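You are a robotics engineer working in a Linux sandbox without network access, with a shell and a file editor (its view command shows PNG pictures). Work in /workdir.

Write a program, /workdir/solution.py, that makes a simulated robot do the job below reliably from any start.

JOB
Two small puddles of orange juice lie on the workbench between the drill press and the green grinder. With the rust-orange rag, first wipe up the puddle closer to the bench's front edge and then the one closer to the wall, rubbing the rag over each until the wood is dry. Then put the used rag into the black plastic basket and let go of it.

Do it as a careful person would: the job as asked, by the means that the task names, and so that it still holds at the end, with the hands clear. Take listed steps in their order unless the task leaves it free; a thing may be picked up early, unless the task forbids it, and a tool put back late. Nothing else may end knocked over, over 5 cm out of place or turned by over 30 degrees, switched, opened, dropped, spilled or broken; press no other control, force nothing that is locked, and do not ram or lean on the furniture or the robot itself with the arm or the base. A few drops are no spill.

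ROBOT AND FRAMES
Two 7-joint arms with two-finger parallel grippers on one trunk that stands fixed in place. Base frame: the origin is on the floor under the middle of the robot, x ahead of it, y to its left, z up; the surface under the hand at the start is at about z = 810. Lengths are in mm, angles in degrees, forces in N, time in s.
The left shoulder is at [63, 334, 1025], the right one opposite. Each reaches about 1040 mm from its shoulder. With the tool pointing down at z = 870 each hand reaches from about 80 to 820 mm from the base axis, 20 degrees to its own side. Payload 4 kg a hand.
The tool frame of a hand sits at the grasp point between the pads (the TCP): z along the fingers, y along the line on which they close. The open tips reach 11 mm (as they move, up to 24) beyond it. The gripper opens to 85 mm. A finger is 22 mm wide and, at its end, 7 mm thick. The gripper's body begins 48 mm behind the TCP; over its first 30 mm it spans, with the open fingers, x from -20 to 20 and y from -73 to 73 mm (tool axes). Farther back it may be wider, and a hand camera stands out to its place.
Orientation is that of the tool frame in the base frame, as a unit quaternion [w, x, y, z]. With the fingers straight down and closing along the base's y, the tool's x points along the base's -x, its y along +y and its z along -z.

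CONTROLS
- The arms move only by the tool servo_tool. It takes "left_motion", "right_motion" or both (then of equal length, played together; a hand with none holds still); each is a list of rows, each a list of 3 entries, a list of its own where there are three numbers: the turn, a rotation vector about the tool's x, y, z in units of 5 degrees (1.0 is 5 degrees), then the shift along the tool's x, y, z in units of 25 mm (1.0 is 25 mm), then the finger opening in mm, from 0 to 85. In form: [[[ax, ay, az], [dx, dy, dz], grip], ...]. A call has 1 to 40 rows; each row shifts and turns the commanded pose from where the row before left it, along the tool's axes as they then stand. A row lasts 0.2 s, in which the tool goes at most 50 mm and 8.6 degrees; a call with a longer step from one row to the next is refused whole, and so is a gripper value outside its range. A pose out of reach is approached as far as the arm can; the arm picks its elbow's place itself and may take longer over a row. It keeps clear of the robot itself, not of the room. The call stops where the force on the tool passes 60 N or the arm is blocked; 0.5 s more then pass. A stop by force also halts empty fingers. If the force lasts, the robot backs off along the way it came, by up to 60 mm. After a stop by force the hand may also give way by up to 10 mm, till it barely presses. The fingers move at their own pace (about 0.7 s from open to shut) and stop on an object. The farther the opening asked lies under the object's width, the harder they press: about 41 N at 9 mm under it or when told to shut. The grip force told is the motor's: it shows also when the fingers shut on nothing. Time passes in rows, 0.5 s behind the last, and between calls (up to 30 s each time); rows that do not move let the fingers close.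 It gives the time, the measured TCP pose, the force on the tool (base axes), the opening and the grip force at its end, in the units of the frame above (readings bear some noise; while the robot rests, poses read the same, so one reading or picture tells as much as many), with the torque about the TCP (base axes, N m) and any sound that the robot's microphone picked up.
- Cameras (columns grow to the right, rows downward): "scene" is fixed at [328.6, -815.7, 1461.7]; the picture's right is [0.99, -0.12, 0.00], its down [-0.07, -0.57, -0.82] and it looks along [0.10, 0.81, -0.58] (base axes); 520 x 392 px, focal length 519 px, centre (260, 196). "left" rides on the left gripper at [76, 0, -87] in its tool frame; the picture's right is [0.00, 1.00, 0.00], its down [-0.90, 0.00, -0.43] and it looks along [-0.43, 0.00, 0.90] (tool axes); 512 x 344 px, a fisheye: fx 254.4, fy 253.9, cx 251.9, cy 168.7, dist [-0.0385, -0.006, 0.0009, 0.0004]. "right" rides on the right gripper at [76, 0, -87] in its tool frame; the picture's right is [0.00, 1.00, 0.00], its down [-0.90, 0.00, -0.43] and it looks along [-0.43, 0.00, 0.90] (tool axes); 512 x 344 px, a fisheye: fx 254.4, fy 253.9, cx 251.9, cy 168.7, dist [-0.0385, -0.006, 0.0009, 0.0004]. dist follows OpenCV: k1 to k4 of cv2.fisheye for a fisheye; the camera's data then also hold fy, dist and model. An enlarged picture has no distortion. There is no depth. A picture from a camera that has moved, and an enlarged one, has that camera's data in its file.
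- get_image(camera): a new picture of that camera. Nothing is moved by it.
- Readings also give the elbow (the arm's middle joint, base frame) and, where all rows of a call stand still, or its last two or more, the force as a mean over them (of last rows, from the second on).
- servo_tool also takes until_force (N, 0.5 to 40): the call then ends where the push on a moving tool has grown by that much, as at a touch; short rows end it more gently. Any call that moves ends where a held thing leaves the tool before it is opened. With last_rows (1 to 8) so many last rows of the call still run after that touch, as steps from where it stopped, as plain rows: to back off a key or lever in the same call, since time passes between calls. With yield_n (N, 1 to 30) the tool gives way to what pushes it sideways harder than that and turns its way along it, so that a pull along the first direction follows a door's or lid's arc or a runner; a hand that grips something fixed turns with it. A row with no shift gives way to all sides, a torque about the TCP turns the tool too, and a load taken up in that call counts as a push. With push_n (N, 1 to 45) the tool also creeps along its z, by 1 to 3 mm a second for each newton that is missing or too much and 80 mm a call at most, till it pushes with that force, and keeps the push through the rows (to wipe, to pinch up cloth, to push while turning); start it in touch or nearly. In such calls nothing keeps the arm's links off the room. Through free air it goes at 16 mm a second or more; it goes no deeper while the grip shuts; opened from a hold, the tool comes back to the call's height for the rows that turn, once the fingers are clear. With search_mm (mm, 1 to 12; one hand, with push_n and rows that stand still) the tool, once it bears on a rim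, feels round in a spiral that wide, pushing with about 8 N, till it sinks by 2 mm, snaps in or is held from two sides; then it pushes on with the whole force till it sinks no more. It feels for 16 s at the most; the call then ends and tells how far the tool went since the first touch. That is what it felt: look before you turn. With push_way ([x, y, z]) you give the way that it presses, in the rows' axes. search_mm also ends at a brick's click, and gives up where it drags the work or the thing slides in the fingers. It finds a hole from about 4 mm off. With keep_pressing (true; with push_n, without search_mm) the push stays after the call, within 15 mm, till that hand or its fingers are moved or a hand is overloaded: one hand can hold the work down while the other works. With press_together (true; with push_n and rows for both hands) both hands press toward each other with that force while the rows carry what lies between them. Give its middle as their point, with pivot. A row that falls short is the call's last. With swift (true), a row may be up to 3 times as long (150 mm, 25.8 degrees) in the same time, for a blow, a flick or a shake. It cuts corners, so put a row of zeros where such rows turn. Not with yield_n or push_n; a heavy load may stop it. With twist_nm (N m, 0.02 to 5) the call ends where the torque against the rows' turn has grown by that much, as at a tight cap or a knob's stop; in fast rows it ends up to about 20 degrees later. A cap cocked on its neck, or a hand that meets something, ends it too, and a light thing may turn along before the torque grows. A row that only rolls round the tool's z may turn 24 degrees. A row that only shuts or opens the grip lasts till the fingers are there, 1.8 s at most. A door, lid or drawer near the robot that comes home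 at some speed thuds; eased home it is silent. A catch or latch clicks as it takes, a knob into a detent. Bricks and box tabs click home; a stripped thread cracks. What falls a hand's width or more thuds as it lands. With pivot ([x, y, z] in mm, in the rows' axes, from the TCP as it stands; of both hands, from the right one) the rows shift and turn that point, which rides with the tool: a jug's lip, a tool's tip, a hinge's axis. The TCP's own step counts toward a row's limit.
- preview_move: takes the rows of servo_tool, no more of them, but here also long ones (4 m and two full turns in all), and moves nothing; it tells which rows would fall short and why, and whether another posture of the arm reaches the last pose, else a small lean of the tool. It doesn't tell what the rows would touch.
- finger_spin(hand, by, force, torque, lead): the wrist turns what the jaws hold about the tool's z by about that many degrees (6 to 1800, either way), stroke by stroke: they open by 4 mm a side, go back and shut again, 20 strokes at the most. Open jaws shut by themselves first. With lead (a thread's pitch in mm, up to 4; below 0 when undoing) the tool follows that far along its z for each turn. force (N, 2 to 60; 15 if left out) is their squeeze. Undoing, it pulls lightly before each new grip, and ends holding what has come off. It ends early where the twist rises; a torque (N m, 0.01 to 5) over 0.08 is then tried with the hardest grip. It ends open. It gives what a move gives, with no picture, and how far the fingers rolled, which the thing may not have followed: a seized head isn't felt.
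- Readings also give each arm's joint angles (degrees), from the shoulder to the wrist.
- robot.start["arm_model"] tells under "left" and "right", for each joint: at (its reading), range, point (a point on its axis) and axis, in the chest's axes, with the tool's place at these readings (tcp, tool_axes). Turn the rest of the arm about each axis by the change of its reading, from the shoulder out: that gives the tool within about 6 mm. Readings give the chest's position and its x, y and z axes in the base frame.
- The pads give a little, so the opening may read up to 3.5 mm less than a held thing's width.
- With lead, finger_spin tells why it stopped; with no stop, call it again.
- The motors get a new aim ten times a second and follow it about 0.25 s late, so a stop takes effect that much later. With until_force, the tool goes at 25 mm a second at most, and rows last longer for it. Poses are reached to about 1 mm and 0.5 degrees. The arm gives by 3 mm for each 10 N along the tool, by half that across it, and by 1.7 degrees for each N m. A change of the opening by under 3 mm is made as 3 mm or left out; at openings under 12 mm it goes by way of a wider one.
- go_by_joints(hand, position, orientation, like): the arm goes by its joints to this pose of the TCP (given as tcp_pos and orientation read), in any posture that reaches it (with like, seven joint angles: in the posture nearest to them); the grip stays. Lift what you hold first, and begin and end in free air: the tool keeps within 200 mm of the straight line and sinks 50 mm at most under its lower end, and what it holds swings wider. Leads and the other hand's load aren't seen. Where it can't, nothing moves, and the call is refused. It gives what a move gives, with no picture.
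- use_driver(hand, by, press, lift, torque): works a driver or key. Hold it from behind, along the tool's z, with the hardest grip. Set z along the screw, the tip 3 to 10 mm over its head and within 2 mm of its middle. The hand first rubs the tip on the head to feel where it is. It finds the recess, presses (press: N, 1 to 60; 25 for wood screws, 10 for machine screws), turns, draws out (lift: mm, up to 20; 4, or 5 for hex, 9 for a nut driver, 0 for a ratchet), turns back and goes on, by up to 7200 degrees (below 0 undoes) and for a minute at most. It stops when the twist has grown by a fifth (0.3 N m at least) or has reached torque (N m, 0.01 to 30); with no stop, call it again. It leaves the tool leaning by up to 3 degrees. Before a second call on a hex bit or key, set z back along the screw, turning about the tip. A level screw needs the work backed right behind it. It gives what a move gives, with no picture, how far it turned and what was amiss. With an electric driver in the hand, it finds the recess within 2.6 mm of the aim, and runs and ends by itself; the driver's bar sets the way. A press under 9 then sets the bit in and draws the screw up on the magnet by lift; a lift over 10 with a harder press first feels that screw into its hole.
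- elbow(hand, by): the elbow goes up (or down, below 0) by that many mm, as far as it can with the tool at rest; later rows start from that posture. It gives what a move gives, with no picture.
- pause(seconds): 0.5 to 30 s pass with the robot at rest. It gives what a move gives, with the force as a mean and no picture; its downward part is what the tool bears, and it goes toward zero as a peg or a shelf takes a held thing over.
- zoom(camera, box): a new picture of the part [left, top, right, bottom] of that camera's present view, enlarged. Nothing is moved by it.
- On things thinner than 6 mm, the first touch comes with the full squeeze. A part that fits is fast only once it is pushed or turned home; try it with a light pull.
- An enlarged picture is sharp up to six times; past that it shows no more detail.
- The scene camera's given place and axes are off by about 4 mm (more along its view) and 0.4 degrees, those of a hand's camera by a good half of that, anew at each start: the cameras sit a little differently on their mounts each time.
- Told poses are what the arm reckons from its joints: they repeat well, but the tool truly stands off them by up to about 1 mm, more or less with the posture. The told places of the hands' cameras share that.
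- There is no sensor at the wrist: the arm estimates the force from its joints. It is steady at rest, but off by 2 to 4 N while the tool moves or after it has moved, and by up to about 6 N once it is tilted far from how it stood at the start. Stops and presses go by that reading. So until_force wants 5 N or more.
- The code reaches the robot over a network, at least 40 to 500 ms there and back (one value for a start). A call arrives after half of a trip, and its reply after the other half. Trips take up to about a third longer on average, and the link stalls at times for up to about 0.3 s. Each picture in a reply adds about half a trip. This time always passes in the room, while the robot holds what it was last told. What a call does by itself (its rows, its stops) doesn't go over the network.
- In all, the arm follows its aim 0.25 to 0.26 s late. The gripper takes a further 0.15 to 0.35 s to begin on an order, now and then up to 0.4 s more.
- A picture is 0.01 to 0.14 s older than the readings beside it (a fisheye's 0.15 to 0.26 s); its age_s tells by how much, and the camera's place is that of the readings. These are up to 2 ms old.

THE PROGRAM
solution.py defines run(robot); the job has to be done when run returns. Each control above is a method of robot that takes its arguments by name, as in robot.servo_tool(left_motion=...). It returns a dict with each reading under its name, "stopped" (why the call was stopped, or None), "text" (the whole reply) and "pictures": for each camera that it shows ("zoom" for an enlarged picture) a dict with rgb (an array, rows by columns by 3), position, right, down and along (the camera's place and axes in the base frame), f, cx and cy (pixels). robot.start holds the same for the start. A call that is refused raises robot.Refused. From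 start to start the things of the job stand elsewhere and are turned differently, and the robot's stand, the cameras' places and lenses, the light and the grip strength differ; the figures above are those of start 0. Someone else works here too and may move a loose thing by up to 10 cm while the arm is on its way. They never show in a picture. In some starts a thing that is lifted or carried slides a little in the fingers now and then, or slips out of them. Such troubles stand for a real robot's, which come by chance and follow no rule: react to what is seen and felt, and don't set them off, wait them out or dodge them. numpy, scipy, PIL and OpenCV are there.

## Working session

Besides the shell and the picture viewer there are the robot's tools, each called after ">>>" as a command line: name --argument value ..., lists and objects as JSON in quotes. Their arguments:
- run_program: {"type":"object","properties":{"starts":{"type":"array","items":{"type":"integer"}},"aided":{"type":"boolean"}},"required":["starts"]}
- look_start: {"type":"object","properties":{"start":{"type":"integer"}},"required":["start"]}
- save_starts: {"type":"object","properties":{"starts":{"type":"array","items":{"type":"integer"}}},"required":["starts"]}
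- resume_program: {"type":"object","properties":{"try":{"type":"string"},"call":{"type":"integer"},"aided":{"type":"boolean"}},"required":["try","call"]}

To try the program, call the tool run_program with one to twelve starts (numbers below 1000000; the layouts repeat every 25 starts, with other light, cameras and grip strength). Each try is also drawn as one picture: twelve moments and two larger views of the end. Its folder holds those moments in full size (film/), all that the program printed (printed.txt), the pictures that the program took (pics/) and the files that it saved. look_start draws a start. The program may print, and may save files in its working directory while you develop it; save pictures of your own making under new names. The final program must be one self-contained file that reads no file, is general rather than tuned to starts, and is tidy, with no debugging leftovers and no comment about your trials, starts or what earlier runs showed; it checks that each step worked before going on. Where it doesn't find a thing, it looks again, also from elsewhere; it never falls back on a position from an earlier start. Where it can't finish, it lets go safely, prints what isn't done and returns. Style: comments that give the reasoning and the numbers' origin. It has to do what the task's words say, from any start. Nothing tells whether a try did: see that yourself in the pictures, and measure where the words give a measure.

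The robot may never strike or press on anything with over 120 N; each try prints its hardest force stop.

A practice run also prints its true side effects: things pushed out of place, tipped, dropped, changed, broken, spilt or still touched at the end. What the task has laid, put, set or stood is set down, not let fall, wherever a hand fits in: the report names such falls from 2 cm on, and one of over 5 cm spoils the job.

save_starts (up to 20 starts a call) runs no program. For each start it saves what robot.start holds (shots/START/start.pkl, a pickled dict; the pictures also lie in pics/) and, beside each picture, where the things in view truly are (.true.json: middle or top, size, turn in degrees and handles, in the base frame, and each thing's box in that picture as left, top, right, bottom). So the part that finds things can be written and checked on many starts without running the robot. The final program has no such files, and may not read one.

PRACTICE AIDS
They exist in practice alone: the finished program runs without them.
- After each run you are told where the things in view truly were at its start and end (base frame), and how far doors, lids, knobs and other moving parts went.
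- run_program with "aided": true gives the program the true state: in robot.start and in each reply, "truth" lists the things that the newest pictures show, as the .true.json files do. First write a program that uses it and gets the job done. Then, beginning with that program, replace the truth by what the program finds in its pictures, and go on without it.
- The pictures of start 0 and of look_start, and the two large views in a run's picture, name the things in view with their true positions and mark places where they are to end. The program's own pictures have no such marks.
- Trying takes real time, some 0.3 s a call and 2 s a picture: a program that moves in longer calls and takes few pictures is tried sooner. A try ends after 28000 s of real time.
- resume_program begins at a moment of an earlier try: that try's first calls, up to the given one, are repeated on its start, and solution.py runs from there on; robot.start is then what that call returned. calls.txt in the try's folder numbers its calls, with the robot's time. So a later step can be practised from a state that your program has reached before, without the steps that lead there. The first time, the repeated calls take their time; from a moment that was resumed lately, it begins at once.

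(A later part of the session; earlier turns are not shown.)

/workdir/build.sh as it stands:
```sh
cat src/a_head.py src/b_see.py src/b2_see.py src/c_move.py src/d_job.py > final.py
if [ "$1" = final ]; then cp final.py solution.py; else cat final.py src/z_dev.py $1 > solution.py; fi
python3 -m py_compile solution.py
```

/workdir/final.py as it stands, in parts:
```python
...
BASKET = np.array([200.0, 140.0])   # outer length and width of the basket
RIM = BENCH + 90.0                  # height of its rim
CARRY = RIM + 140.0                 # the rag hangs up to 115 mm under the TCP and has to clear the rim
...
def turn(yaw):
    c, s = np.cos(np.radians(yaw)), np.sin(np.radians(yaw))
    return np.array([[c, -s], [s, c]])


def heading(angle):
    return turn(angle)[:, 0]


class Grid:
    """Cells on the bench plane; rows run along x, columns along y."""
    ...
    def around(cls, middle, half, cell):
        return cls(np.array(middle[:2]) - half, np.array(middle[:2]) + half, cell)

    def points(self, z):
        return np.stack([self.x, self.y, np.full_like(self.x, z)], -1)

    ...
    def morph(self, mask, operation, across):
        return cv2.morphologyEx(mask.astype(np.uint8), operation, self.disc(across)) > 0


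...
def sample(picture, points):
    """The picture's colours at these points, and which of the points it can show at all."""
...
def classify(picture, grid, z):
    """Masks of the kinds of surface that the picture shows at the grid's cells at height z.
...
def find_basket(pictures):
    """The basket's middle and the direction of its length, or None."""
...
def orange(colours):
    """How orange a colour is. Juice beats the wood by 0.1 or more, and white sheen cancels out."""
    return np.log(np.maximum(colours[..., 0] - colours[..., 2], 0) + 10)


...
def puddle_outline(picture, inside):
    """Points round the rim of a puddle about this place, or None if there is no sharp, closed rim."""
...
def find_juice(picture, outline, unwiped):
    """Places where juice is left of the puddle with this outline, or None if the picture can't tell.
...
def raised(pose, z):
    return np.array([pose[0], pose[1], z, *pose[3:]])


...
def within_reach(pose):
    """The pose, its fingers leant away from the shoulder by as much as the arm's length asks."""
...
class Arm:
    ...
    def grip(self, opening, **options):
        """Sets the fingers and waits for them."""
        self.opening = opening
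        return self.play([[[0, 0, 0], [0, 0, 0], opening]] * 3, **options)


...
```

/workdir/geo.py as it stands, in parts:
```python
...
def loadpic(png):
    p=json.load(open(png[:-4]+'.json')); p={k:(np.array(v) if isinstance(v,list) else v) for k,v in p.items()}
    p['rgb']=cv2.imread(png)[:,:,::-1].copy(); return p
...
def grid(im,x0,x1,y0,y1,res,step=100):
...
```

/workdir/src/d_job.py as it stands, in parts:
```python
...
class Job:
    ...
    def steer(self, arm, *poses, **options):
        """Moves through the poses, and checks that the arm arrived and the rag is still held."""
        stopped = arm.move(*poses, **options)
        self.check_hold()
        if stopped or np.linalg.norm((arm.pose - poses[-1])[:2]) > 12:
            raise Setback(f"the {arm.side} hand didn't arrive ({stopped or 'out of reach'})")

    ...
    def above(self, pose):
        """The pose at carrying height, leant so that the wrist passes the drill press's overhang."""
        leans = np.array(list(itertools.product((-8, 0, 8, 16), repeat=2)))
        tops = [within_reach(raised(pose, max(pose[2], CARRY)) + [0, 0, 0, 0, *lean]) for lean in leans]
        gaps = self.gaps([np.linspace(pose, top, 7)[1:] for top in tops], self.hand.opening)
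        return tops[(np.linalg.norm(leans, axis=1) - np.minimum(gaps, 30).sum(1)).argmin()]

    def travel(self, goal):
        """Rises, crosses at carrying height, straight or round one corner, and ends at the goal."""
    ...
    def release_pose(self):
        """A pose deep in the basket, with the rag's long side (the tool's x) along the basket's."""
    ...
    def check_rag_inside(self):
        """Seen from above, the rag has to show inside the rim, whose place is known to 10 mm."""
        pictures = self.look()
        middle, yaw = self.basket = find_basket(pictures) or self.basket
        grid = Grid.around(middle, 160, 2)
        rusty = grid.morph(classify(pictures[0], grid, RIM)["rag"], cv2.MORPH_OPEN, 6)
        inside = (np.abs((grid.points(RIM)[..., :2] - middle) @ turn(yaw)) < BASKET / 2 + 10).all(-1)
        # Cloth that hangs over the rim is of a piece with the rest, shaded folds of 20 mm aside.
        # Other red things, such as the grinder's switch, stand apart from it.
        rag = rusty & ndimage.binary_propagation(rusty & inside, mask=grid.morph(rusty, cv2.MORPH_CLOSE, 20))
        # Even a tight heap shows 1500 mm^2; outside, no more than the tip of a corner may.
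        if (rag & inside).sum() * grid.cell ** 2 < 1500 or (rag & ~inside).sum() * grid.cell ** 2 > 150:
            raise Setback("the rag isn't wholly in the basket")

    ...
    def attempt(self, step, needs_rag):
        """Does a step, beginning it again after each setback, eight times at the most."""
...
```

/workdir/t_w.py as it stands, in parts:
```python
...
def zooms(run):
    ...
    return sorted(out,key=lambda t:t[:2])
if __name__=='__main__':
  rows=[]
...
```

```bash
cd /workdir && cat > t_x.py <<'EOF'
import sys
exec(open('t_w.py').read().split("if __name__")[0])
rows=[]
for arg in sys.argv[1:]:
    run,which=arg.split(':'); which=int(which)
    Z=[z for z in zooms(run) if z[0]==which]
    out=puddle_outline(Z[0][2], np.array(Z[0][3],float))
    cols=[]; cnt=[]
    flat=dict(Z[0][2],rgb=np.zeros_like(Z[0][2]['rgb']))
    for k,(i,n,p,c0) in enumerate(Z[:5]):
        g=Grid.around(out.mean(0),85,0.5); c,sh=sample(p,g.points(810))
        im=np.clip(c[...,::-1]*1.2,0,255).astype(np.uint8).copy()
        if k:
            t=orange(c); e=np.clip(128+(cv2.GaussianBlur(t,(0,0),2)-cv2.GaussianBlur(t,(0,0),30))*1000,0,255).astype(np.uint8)
            im2=np.repeat(e[...,None],3,-1)
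            w0=find_juice(p,out,flat); w=find_juice(p,out,Z[0][2]); cnt.append((None if w0 is None else len(w0),None if w is None else len(w)))
            for ww,col in((w0,(0,0,255)),(w,(255,0,0))):
                if ww is not None and len(ww):
                    ij=((ww-g.low)/g.cell).astype(int); im2[ij[:,0],ij[:,1]]=col
            im=np.hstack([im2,im]) if k<3 else im2
        cols.append(cv2.resize(im[::-1,::-1],None,fx=.6,fy=.6,interpolation=cv2.INTER_AREA))
    print(arg,cnt); rows.append(np.hstack(cols))
W=max(r.shape[1] for r in rows)
cv2.imwrite('view/x.png',np.vstack([np.pad(r,((0,0),(0,W-r.shape[1]),(0,0))) for r in rows]))
EOF
python3 t_x.py 021_start9223:0 021_start9223:1 021_start2030:0 021_start2030:1 021_start3058:0 021_start3058:1 020_start9223:1
```

```text
021_start9223:0 [(405, 405), (0, 0), (0, 0), (0, 0)]
021_start9223:1 [(3133, 2858), (0, 0), (249, 0), (0, 0)]
021_start2030:0 [(2668, 2668), (0, 0), (0, 0), (0, 0)]
021_start2030:1 [(2911, 2679), (0, 0), (0, 0), (0, 0)]
021_start3058:0 [(3919, 3918), (0, 0), (0, 0), (0, 0)]
021_start3058:1 [(5164, 5147), (1589, 1589), (0, 0), (0, 0)]
020_start9223:1 [(489, 0), (221, 0), (491, 0), (446, 217)]
```

View /workdir/view/x.png

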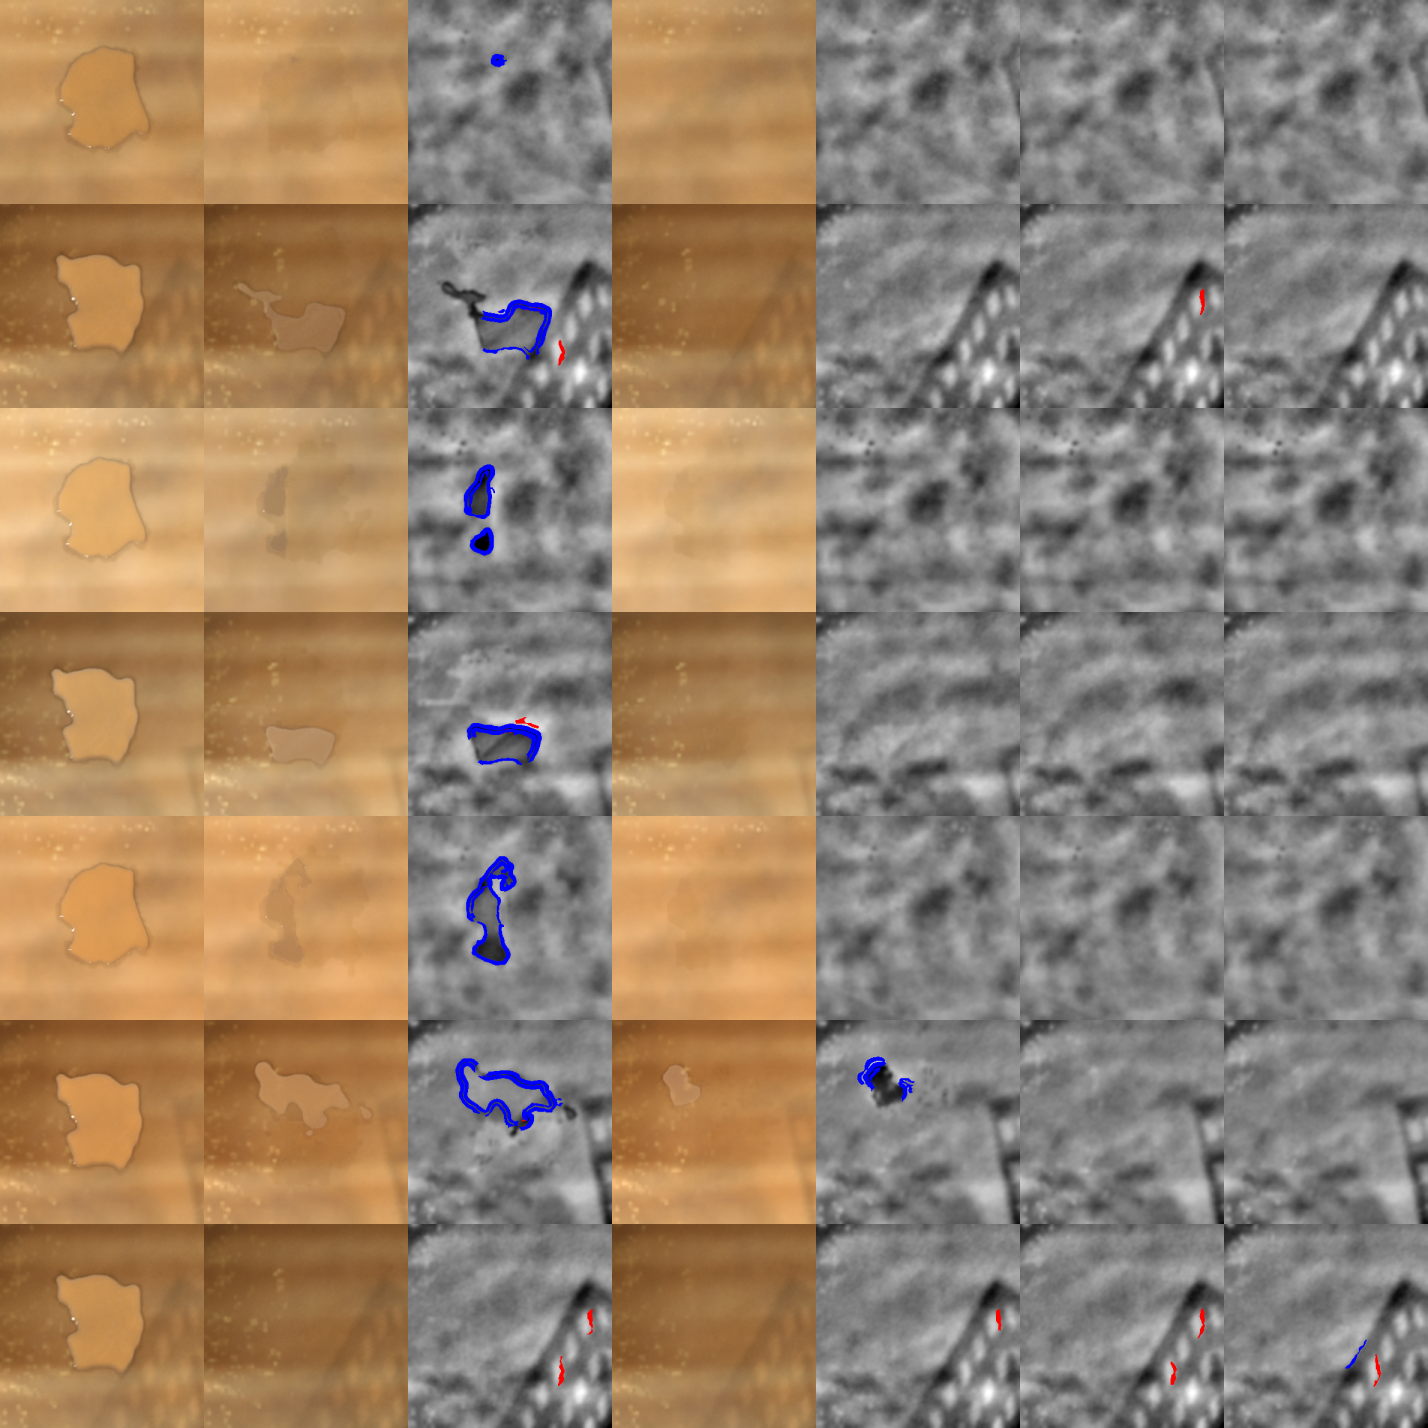

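```bash
cd /workdir && python3 - <<'EOF'
p='src/d_job.py'; s=open(p).read()
s=s.replace('''        rag = rusty & ndimage.binary_propagation(rusty & inside, mask=grid.morph(rusty, cv2.MORPH_CLOSE, 20))
''','''        joined = grid.morph(rusty, cv2.MORPH_CLOSE, 20)
        rag = rusty & ndimage.binary_propagation(rusty & inside, mask=joined)
''')
open(p,'w').write(s)
EOF
cat > e12.py <<'EOF'

# experiment: the first release is made over the rim, so that the rag hangs over it
_real_put = Job.put_away
_state = {'first': True}
def _bad_put(self):
    if not _state['first']:
        return _real_put(self)
    _state['first'] = False
    release = self.release_pose()
    middle, yaw = self.basket
    side = heading(yaw + 90); side = side if side[0] > 0 else -side
    spot = np.array([*(middle + 62 * side), RIM + 45, release[3] + (90 if release[3] < 40 else -90), 0, 0])
    self.travel(self.above(raised(spot, CARRY + 30)))
    self.steer(self.hand, spot, speed=60)
    self.holding = False
    self.hand.grip(60)
    self.hand.opening = 85
    self.steer(self.hand, raised(spot, CARRY), within_reach(raised(release, CARRY + 40)))
    self.check_rag_inside()
def run(robot):
    job = Job(robot)
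    job.attempt(job.survey, False)
    job.attempt(lambda: _bad_put(job), True)
EOF
sh build.sh e12.py; awk 'length>108' final.py
cat > t_y.py <<'EOF'
import sys,glob
exec(open('final.py').read())
from geo import loadpic
for run in sys.argv[1:]:
  run,n=run.split(':'); n=int(n)
  P=[]
  for k,c in enumerate(('right','left','scene')):
    p=loadpic(f'runs/{run}/pics/{n+k:03d}_{c}.png'); p['camera']=c; p['opening']=85; P.append(p)
  class J: pass
  j=J(); j.look=lambda:P; j.basket=None
  try: Job.check_rag_inside(j); print(run,n,'ok',j.basket)
  except Setback as e: print(run,n,e)
EOF
python3 t_y.py 020_start6138:88 020_start6138:138 020_start9223:140
```

```text
020_start6138 88 ok (array([ 368, -202]), 84)
020_start6138 138 ok (array([ 368, -202]), 84)
020_start9223 140 ok (array([ 342, -148]), 148)
```

>>> run_program --starts '[9223,4085]'

```text
start 9223: the program ran to its end; ended at 56 s after 33 calls; force stops 0; side effects: rag was laid on the spill, not wiped over it; picture: runs/022_start9223/film.png
truly, at the start (base frame, mm): shop rag middle [770.0, -52.0, 811.0], its own corners [[871.0, -101.0, 811.0], [869.0, -101.0, 813.0], [671.0, -96.0, 812.0], [671.0, -99.0, 811.0]], 52% lying open; plastic basket middle [342.0, -145.0, 855.0], turned 149.0 degrees; drill press guard middle [456.0, 230.0, 1300.0], turned to 85.0 degrees (shut 0.0, open 85.0); drill press chuck middle [590.0, 230.0, 1207.0], turned to 0.0 degrees (shut 0.0, open 360.0); wire wheel middle [490.0, -325.0, 970.0], turned to 0.0 degrees (shut 0.0, open 360.0); drill press quill middle [590.0, 230.0, 1307.0], slid to -0.0 (shut 0.0, open 70.0); aluminium spacer middle [380.0, 240.0, 820.0], turned -90.0 degrees; drill press feed lever middle [640.0, 126.0, 1370.0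], turned to -0.0 degrees (shut 0.0, open 120.0); pine cleat middle [380.0, 350.0, 820.0], turned -90.0 degrees; bench grinder switch middle [400.0, -460.0, 853.0], turned to -0.0 degrees (shut 0.0, open 50.0)
truly, at the end (base frame, mm): shop rag middle [380.0, -91.0, 858.0], its own corners [[443.0, -120.0, 834.0], [445.0, -116.0, 835.0], [373.0, -140.0, 816.0], [379.0, -136.0, 815.0]], 14% lying open; plastic basket middle [342.0, -145.0, 855.0], turned 149.0 degrees; drill press guard middle [456.0, 230.0, 1300.0], turned to 85.0 degrees (shut 0.0, open 85.0); wire wheel middle [490.0, -325.0, 970.0], turned to 0.0 degrees (shut 0.0, open 360.0); drill press chuck middle [590.0, 230.0, 1207.0], turned to 0.0 degrees (shut 0.0, open 360.0); drill press quill middle [590.0, 230.0, 1307.0], slid to -0.0 (shut 0.0, open 70.0); aluminium spacer middle [380.0, 240.0, 820.0], turned -90.0 degrees; pine cleat middle [380.0, 350.0, 820.0], turned -90.0 degrees; bench grinder switch middle [400.0, -460.0, 853.0], turned to -0.0 degrees (shut 0.0, open 50.0)
truly, parts that move: drill press guard turns from 0 (shut) to 85 (open) degrees: 85 at the start, 85 to 85 on the way, 85 at the end; drill press chuck turns from 0 (shut) to 360 (open) degrees: 0 at the start, 0 to 0 on the way, 0 at the end; wire wheel turns from 0 (shut) to 360 (open) degrees: 0 at the start, 0 to 0 on the way, 0 at the end; drill press quill slides from 0 (shut) to 70 (open) mm: -0 at the start, -0 to -0 on the way, -0 at the end; drill press feed lever turns from 0 (shut) to 120 (open) degrees: -0 at the start, -0 to -0 on the way, -0 at the end; bench grinder switch turns from 0 (shut) to 50 (open) degrees: -0 at the start, -0 to -0 on the way, -0 at the end
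basket ([340, -148], 148)
10s survey: d[504, 132] g[517, -300] p[[373, 67], [552, -50]]
41s take_rag: [714, -65, 977, 15, 14, 4] w3.1 f34.8
basket ([344, -148], 150)

start 4085: the program ran to its end; ended at 79 s after 66 calls; force stops 0; side effects: rag was laid on the spill, not wiped over it; picture: runs/022_start4085/film.png
truly, at the start (base frame, mm): shop rag middle [820.0, -52.0, 811.0], its own corners [[921.0, -101.0, 811.0], [919.0, -101.0, 813.0], [721.0, -96.0, 812.0], [721.0, -99.0, 811.0]], 52% lying open; plastic basket middle [414.0, -164.0, 855.0], turned -71.0 degrees; drill press guard middle [506.0, 230.0, 1300.0], turned to 85.0 degrees (shut 0.0, open 85.0); drill press chuck middle [640.0, 230.0, 1207.0], turned to 0.0 degrees (shut 0.0, open 360.0); drill press switch middle [570.0, 255.0, 1373.0], turned to -0.0 degrees (shut 0.0, open 50.0); wire wheel middle [540.0, -325.0, 970.0], turned to 0.0 degrees (shut 0.0, open 360.0); drill press quill middle [640.0, 230.0, 1307.0], slid to -0.0 (shut 0.0, open 70.0); drill press feed lever middle [690.0, 126.0, 1370.0], turned to -0.0 degrees (shut 0.0, open 120.0); aluminium spacer middle [430.0, 240.0, 820.0], turned -90.0 degrees; pine cleat middle [430.0, 350.0, 820.0], turned -90.0 degrees
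truly, at the end (base frame, mm): shop rag middle [425.0, -205.0, 825.0], its own corners [[396.0, -212.0, 815.0], [397.0, -260.0, 818.0], [371.0, -143.0, 816.0], [371.0, -145.0, 815.0]], 22% lying open; plastic basket middle [417.0, -160.0, 855.0], turned -70.0 degrees; wire wheel middle [540.0, -325.0, 970.0], turned to 0.0 degrees (shut 0.0, open 360.0); drill press guard middle [506.0, 230.0, 1300.0], turned to 85.0 degrees (shut 0.0, open 85.0); drill press switch middle [570.0, 255.0, 1373.0], turned to -0.0 degrees (shut 0.0, open 50.0); drill press chuck middle [640.0, 230.0, 1207.0], turned to 0.0 degrees (shut 0.0, open 360.0); drill press quill middle [640.0, 230.0, 1307.0], slid to -0.0 (shut 0.0, open 70.0); aluminium spacer middle [430.0, 240.0, 820.0], turned -90.0 degrees; bench grinder switch middle [450.0, -460.0, 853.0], turned to -0.0 degrees (shut 0.0, open 50.0); pine cleat middle [430.0, 350.0, 820.0], turned -90.0 degrees; angle bracket middle [742.0, -250.0, 835.0], turned -90.0 degrees
truly, parts that move: drill press guard turns from 0 (shut) to 85 (open) degrees: 85 at the start, 85 to 85 on the way, 85 at the end; drill press chuck turns from 0 (shut) to 360 (open) degrees: 0 at the start, 0 to 0 on the way, 0 at the end; drill press switch turns from 0 (shut) to 50 (open) degrees: -0 at the start, -0 to -0 on the way, -0 at the end; wire wheel turns from 0 (shut) to 360 (open) degrees: 0 at the start, 0 to 0 on the way, 0 at the end; drill press quill slides from 0 (shut) to 70 (open) mm: -0 at the start, -0 to -0 on the way, -0 at the end; drill press feed lever turns from 0 (shut) to 120 (open) degrees: -0 at the start, -0 to -0 on the way, -0 at the end; bench grinder switch turns from 0 (shut) to 50 (open) degrees: -0 at the start,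 -0 to -0 on the way, -0 at the end
basket ([412, -164], 110)
10s survey: d[552, 128] g[565, -293] p[[423, 69], [601, -47]]
33s take_rag: [744, -64, 978, 15, 19, 5] w3.2 f10.3
basket ([414, -166], 110)
Again: the rag isn't wholly in the basket
62s take_rag: [428, -156, 982, 15, 10, 2] w6.0 f18.2
basket ([416, -162], 110)
```

```bash
cd /workdir && ls runs/022_start9223/pics/*.png | tail -3; ls runs/022_start4085/pics/*right.png; cat > t_z.py <<'EOF'
import sys,glob
exec(open('final.py').read())
from geo import loadpic
ims=[]
for run in sys.argv[1:]:
  run,n=run.split(':'); n=int(n)
  P=[]
  for k,c in enumerate(('right','left','scene')):
    p=loadpic(f'runs/{run}/pics/{n+k:03d}_{c}.png'); p['camera']=c; p['opening']=85; P.append(p)
  middle,yaw=find_basket(P)
  grid=Grid.around(middle,160,1)
  c,sh=sample(P[0],grid.points(RIM)); im=c[...,::-1].astype(np.uint8).copy()
  m=grid.morph(classify(P[0],grid,RIM)['rag'],cv2.MORPH_OPEN,6)
  d=(np.abs((grid.points(RIM)[..., :2] - middle) @ turn(yaw)) - BASKET / 2).max(-1)
  im[np.abs(d-10)<.6]=(0,255,255); im[np.abs(d)<.6]=(255,255,0); im[m&~grid.morph(m,cv2.MORPH_ERODE,2)]=(0,255,0)
  print(run,middle,yaw,'max d',d[m].max().round(),'out',(m&(d>10)).sum(),(m&(d>0)).sum(),(m&(d>-10)).sum(), P[0]['position'])
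  ims.append(np.hstack([im[::-1,::-1]]+[cv2.resize(p['rgb'][...,::-1],(int(320*p['rgb'].shape[1]/p['rgb'].shape[0]),320)) for p in P]))
cv2.imwrite('view/z.png',np.vstack(ims))
EOF
```

```text
runs/022_start9223/pics/037_right.png
runs/022_start9223/pics/038_left.png
runs/022_start9223/pics/039_scene.png
runs/022_start4085/pics/000_right.png
runs/022_start4085/pics/004_right.png
runs/022_start4085/pics/012_right.png
runs/022_start4085/pics/019_right.png
runs/022_start4085/pics/023_right.png
runs/022_start4085/pics/036_right.png
runs/022_start4085/pics/040_right.png
runs/022_start4085/pics/046_right.png
runs/022_start4085/pics/050_right.png
runs/022_start4085/pics/071_right.png
```

```bash
cd /workdir && python3 t_z.py 022_start9223:37 022_start4085:36 022_start4085:71
```

```text
022_start9223 [ 344 -148] 150 max d 9.0 out 0 873 1833 [ 403.6 -189.3 1166.1]
022_start4085 [ 414 -166] 110 max d 22.0 out 315 866 1489 [ 437.3 -234.7 1165.9]
022_start4085 [ 416 -162] 110 max d -7.0 out 0 0 78 [ 439.6 -237.9 1166.8]
```

View /workdir/view/z.png

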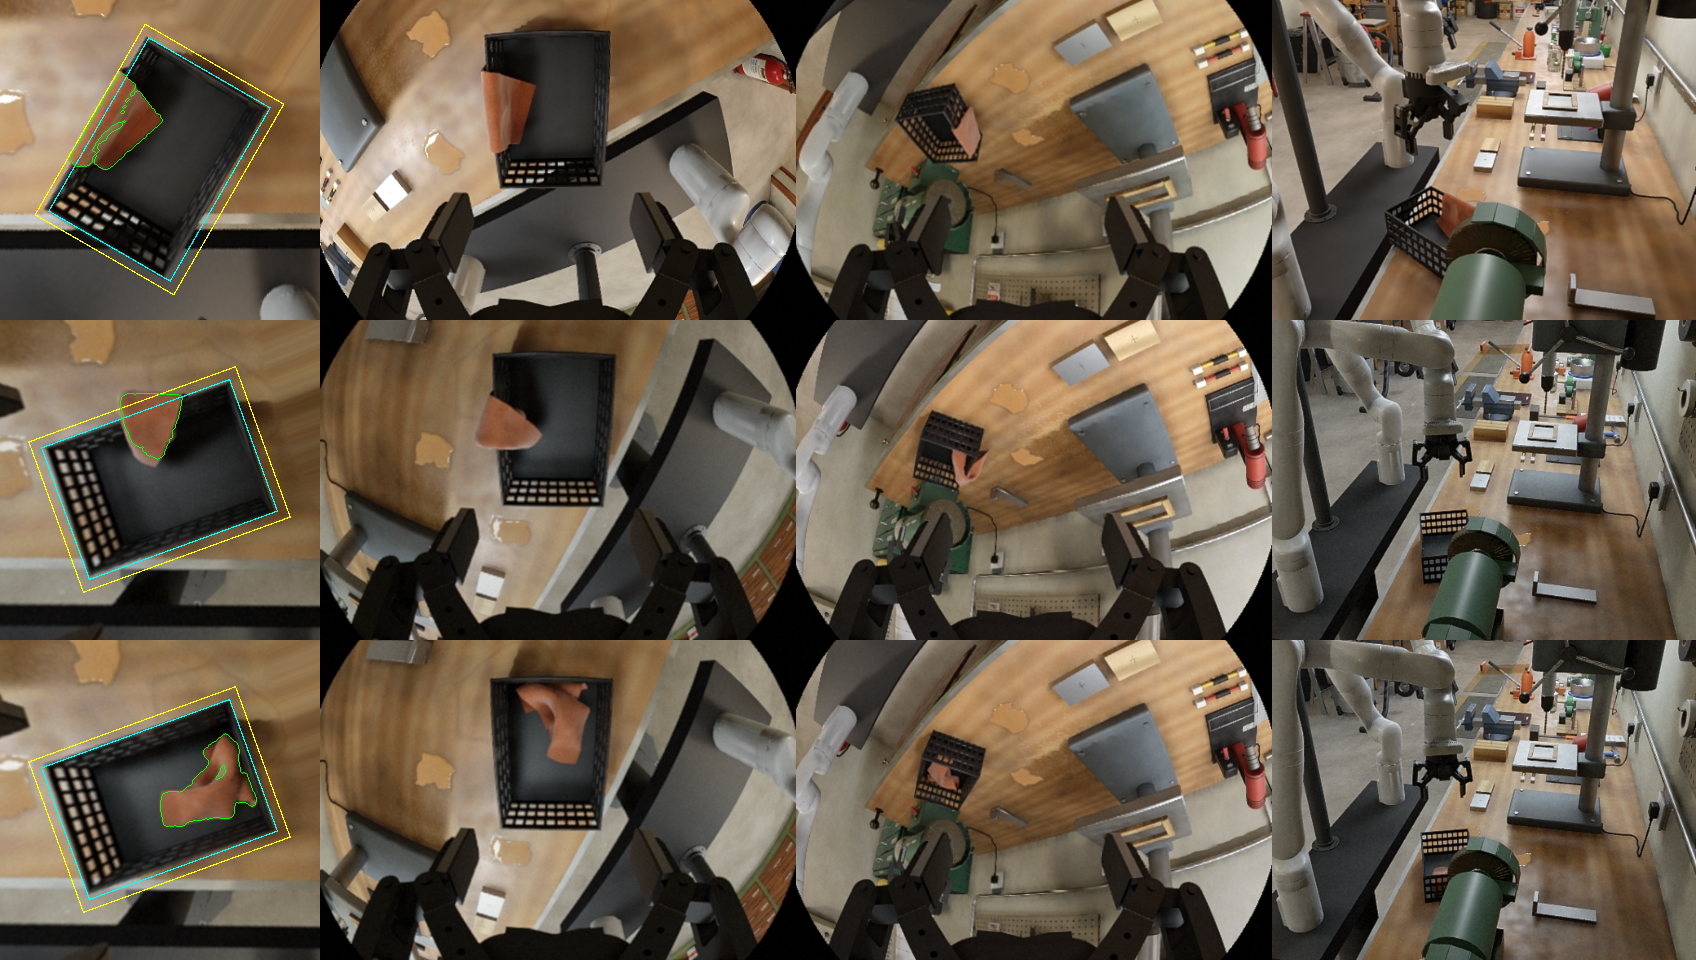

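```bash
cd /workdir && python3 - <<'EOF'
p='src/d_job.py'; s=open(p).read()
s=s.replace('''        """Seen from above, the rag has to show inside the rim, whose place is known to 10 mm."""''',
'''        """Seen from above, cloth on the basket's floor shows 7 mm or more inside the rim."""''')
s=s.replace("@ turn(yaw)) < BASKET / 2 + 10).all(-1)","@ turn(yaw)) < BASKET / 2).all(-1)")
s=s.replace('''        # Even a tight heap shows 1500 mm^2; outside, no more than the tip of a corner may.''',
'''        # Even a tight heap shows 1500 mm^2; on the rim or beyond, no more than the tip of a corner may.''')
open(p,'w').write(s)
EOF
sh build.sh e12.py; awk 'length>108' final.py; python3 t_y.py 020_start6138:88 020_start6138:138 020_start9223:140 022_start9223:37 022_start4085:36 022_start4085:71
```

```text
020_start6138 88 ok (array([ 368, -202]), 84)
020_start6138 138 ok (array([ 368, -202]), 84)
020_start9223 140 ok (array([ 342, -148]), 148)
022_start9223 37 the rag isn't wholly in the basket
022_start4085 36 the rag isn't wholly in the basket
022_start4085 71 ok (array([ 416, -162]), 110)
```

>>> run_program --starts '[9223,5111,7166]'

```text
start 9223: the program ran to its end; ended at 118 s after 81 calls; force stops 0; side effects: rag was laid on the spill, not wiped over it; picture: runs/023_start9223/film.png
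truly, at the start (base frame, mm): shop rag middle [770.0, -52.0, 811.0], its own corners [[871.0, -101.0, 811.0], [869.0, -101.0, 813.0], [671.0, -96.0, 812.0], [671.0, -99.0, 811.0]], 52% lying open; plastic basket middle [342.0, -145.0, 855.0], turned 149.0 degrees; drill press guard middle [456.0, 230.0, 1300.0], turned to 85.0 degrees (shut 0.0, open 85.0); drill press chuck middle [590.0, 230.0, 1207.0], turned to 0.0 degrees (shut 0.0, open 360.0); wire wheel middle [490.0, -325.0, 970.0], turned to 0.0 degrees (shut 0.0, open 360.0); drill press quill middle [590.0, 230.0, 1307.0], slid to -0.0 (shut 0.0, open 70.0); aluminium spacer middle [380.0, 240.0, 820.0], turned -90.0 degrees; drill press feed lever middle [640.0, 126.0, 1370.0], turned to -0.0 degrees (shut 0.0, open 120.0); pine cleat middle [380.0, 350.0, 820.0], turned -90.0 degrees; bench grinder switch middle [400.0, -460.0, 853.0], turned to -0.0 degrees (shut 0.0, open 50.0)
truly, at the end (base frame, mm): shop rag middle [359.0, -159.0, 826.0], its own corners [[360.0, -111.0, 816.0], [313.0, -147.0, 815.0], [325.0, -148.0, 838.0], [301.0, -109.0, 815.0]], 25% lying open; plastic basket middle [342.0, -145.0, 855.0], turned 149.0 degrees; drill press guard middle [456.0, 230.0, 1300.0], turned to 85.0 degrees (shut 0.0, open 85.0); wire wheel middle [490.0, -325.0, 970.0], turned to 0.0 degrees (shut 0.0, open 360.0); drill press chuck middle [590.0, 230.0, 1207.0], turned to 0.0 degrees (shut 0.0, open 360.0); drill press quill middle [590.0, 230.0, 1307.0], slid to -0.0 (shut 0.0, open 70.0); aluminium spacer middle [380.0, 240.0, 820.0], turned -90.0 degrees; pine cleat middle [380.0, 350.0, 820.0], turned -90.0 degrees; bench grinder switch middle [400.0, -460.0, 853.0], turned to -0.0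 degrees (shut 0.0, open 50.0); angle bracket middle [710.0, -250.0, 835.0], turned -90.0 degrees
truly, parts that move: drill press guard turns from 0 (shut) to 85 (open) degrees: 85 at the start, 85 to 85 on the way, 85 at the end; drill press chuck turns from 0 (shut) to 360 (open) degrees: 0 at the start, 0 to 0 on the way, 0 at the end; wire wheel turns from 0 (shut) to 360 (open) degrees: 0 at the start, 0 to 0 on the way, 0 at the end; drill press quill slides from 0 (shut) to 70 (open) mm: -0 at the start, -0 to -0 on the way, -0 at the end; drill press feed lever turns from 0 (shut) to 120 (open) degrees: -0 at the start, -0 to -0 on the way, -0 at the end; bench grinder switch turns from 0 (shut) to 50 (open) degrees: -0 at the start, -0 to -0 on the way, -0 at the end
basket ([340, -148], 148)
10s survey: d[504, 132] g[517, -300] p[[373, 67], [552, -50]]
40s take_rag: [714, -66, 976, 15, 14, 4] w3.1 f34.8
basket ([344, -146], 150)
Again: the rag isn't wholly in the basket
Again: the rag is no longer where I aimed
94s take_rag: [352, -163, 981, 45, 10, 10] w2.3 f34.8
basket ([344, -146], 150)

start 5111: the program ran to its end; ended at 100 s after 90 calls; force stops 0; side effects: rag was laid on the spill, not wiped over it; picture: runs/023_start5111/film.png
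truly, at the start (base frame, mm): shop rag middle [820.0, -2.0, 811.0], its own corners [[921.0, -51.0, 811.0], [919.0, -51.0, 813.0], [721.0, -46.0, 812.0], [721.0, -49.0, 811.0]], 52% lying open; plastic basket middle [344.0, -241.0, 855.0], turned 91.0 degrees; drill press guard middle [506.0, 280.0, 1300.0], turned to 85.0 degrees (shut 0.0, open 85.0); wire wheel middle [540.0, -275.0, 970.0], turned to 0.0 degrees (shut 0.0, open 360.0); drill press chuck middle [640.0, 280.0, 1207.0], turned to 0.0 degrees (shut 0.0, open 360.0); drill press quill middle [640.0, 280.0, 1307.0], slid to -0.0 (shut 0.0, open 70.0); drill press feed lever middle [690.0, 176.0, 1370.0], turned to -0.0 degrees (shut 0.0, open 120.0); aluminium spacer middle [430.0, 290.0, 820.0], turned -90.0 degrees; bench grinder switch middle [450.0, -410.0, 853.0], turned to -0.0 degrees (shut 0.0, open 50.0)
truly, at the end (base frame, mm): shop rag middle [342.0, -203.0, 824.0], its own corners [[345.0, -259.0, 815.0], [348.0, -257.0, 817.0], [362.0, -247.0, 846.0], [359.0, -247.0, 824.0]], 21% lying open; plastic basket middle [347.0, -228.0, 855.0], turned 92.0 degrees; wire wheel middle [540.0, -275.0, 970.0], turned to 0.0 degrees (shut 0.0, open 360.0); drill press guard middle [506.0, 280.0, 1300.0], turned to 85.0 degrees (shut 0.0, open 85.0); bench grinder switch middle [450.0, -410.0, 853.0], turned to -0.0 degrees (shut 0.0, open 50.0); drill press chuck middle [640.0, 280.0, 1207.0], turned to 0.0 degrees (shut 0.0, open 360.0); drill press quill middle [640.0, 280.0, 1307.0], slid to -0.0 (shut 0.0, open 70.0); aluminium spacer middle [430.0, 290.0, 820.0], turned -90.0 degrees; pine cleat middle [430.0, 400.0, 820.0], turned -90.0 degrees; buffing wheel middle [540.0, -585.0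, 970.0], turned to 0.0 degrees (shut 0.0, open 360.0)
truly, parts that move: drill press guard turns from 0 (shut) to 85 (open) degrees: 85 at the start, 85 to 85 on the way, 85 at the end; wire wheel turns from 0 (shut) to 360 (open) degrees: 0 at the start, 0 to 0 on the way, 0 at the end; drill press chuck turns from 0 (shut) to 360 (open) degrees: 0 at the start, 0 to 0 on the way, 0 at the end; drill press quill slides from 0 (shut) to 70 (open) mm: -0 at the start, -0 to -0 on the way, -0 at the end; drill press feed lever turns from 0 (shut) to 120 (open) degrees: -0 at the start, -0 to -0 on the way, -0 at the end; bench grinder switch turns from 0 (shut) to 50 (open) degrees: -0 at the start, -0 to -0 on the way, -0 at the end; buffing wheel turns from 0 (shut) to 360 (open) degrees: 0 at the start, 0 to 0 on the way, 0 at the end
basket ([342, -242], 90)
10s survey: d[552, 180] g[567, -245] p[[422, 120], [601, 3]]
30s take_rag: [741, -36, 974, 30, 21, 12] w3.5 f35.3
basket ([342, -242], 90)
Again: the rag isn't wholly in the basket
Again: the rag is no longer where I aimed
71s take_rag: [331, -249, 981, 0, 20, 0] w4.8 f22.9
doubt 0.08
doubt 0.1
basket ([344, -228], 90)
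Again: the basket seemed to have moved
basket ([344, -228], 90)

start 7166: the program crashed; ended at 47 s after 37 calls; force stops 0; side effects: rag was laid on the spill, not wiped over it; picture: runs/023_start7166/film.png
truly, at the start (base frame, mm): shop rag middle [820.0, -52.0, 811.0], its own corners [[921.0, -101.0, 811.0], [919.0, -101.0, 813.0], [721.0, -96.0, 812.0], [721.0, -99.0, 811.0]], 52% lying open; plastic basket middle [408.0, -204.0, 855.0], turned -128.0 degrees; wire wheel middle [540.0, -325.0, 970.0], turned to 0.0 degrees (shut 0.0, open 360.0); drill press chuck middle [640.0, 230.0, 1207.0], turned to 0.0 degrees (shut 0.0, open 360.0); drill press quill middle [640.0, 230.0, 1307.0], slid to -0.0 (shut 0.0, open 70.0); drill press feed lever middle [690.0, 126.0, 1370.0], turned to -0.0 degrees (shut 0.0, open 120.0); aluminium spacer middle [430.0, 240.0, 820.0], turned -90.0 degrees; bench grinder switch middle [450.0, -460.0, 853.0], turned to -0.0 degrees (shut 0.0, open 50.0); pine cleat middle [430.0, 350.0, 820.0], turned -90.0 degrees
truly, at the end (base frame, mm): shop rag middle [470.0, -256.0, 865.0], its own corners [[460.0, -255.0, 811.0], [454.0, -271.0, 811.0], [421.0, -261.0, 834.0], [442.0, -259.0, 831.0]], 18% lying open; plastic basket middle [408.0, -204.0, 855.0], turned -128.0 degrees; wire wheel middle [540.0, -325.0, 970.0], turned to 0.0 degrees (shut 0.0, open 360.0); drill press guard middle [506.0, 230.0, 1300.0], turned to 85.0 degrees (shut 0.0, open 85.0); bench grinder switch middle [450.0, -460.0, 853.0], turned to -0.0 degrees (shut 0.0, open 50.0); drill press chuck middle [640.0, 230.0, 1207.0], turned to 0.0 degrees (shut 0.0, open 360.0); drill press quill middle [640.0, 230.0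, 1307.0], slid to -0.0 (shut 0.0, open 70.0); aluminium spacer middle [430.0, 240.0, 820.0], turned -90.0 degrees; pine cleat middle [430.0, 350.0, 820.0], turned -90.0 degrees
truly, parts that move: wire wheel turns from 0 (shut) to 360 (open) degrees: 0 at the start, 0 to 0 on the way, 0 at the end; drill press chuck turns from 0 (shut) to 360 (open) degrees: 0 at the start, 0 to 0 on the way, 0 at the end; drill press quill slides from 0 (shut) to 70 (open) mm: -0 at the start, -0 to -0 on the way, -0 at the end; drill press feed lever turns from 0 (shut) to 120 (open) degrees: -0 at the start, -0 to -0 on the way, -0 at the end; bench grinder switch turns from 0 (shut) to 50 (open) degrees: -0 at the start, -0 to -0 on the way, -0 at the end; drill press guard turns from 0 (shut) to 85 (open) degrees: 85 at the start, 85 to 85 on the way, 85 at the end; buffing wheel turns from 0 (shut) to 360 (open) degrees: 0 at the start, 0 to 0 on the way, 0 at the end
basket ([408, -206], 52)
9s survey: d[556, 128] g[568, -298] p[[424, 68], [604, -49]]
32s take_rag: [750, -68, 976, 15, 19, 5] w3.0 f14.1
basket ([406, -206], 52)
Again: the rag isn't wholly in the basket
Traceback (most recent call last):
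  File "solution.py", line 958, in run
    job.attempt(lambda: _bad_put(job), True)
    ~~~~~~~~~~~^^^^^^^^^^^^^^^^^^^^^^^^^^^^^
  File "solution.py", line 867, in attempt
    self.take_rag()
    ~~~~~~~~~~~~~^^
  File "solution.py", line 913, in g
    r = f(self, *a, **k)
  File "solution.py", line 696, in take_rag
    hover, pinch = self.plan_pinch(rag)
                   ~~~~~~~~~~~~~~~^^^^^
  File "solution.py", line 686, in plan_pinch
    return self.best_way(ways[reached], costs[reached], PINCH_OPENING)
           ~~~~~~~~~~~~~^^^^^^^^^^^^^^^^^^^^^^^^^^^^^^^^^^^^^^^^^^^^^^
  File "solution.py", line 626, in best_way
    raise Unfinished("the hand has no room there")
<run_path>.Unfinished: the hand has no room there
```

```bash
cd /workdir && sh build.sh final && md5sum solution.py && tail -5 solution.py && python3 -c "print([20000+975*k+l for k,l in enumerate([23,5,13,1,4,9,15,16,19,21,8,10])])"
```

```text
2746d77e9f270e27f153a8e77fbe19bf  solution.py
            break
    if job.undone:
        print("Not done:", "; ".join(job.undone))
    else:
        print("The wood is dry and the rag is in the basket.")
[20023, 20980, 21963, 22926, 23904, 24884, 25865, 26841, 27819, 28796, 29758, 30735]
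```

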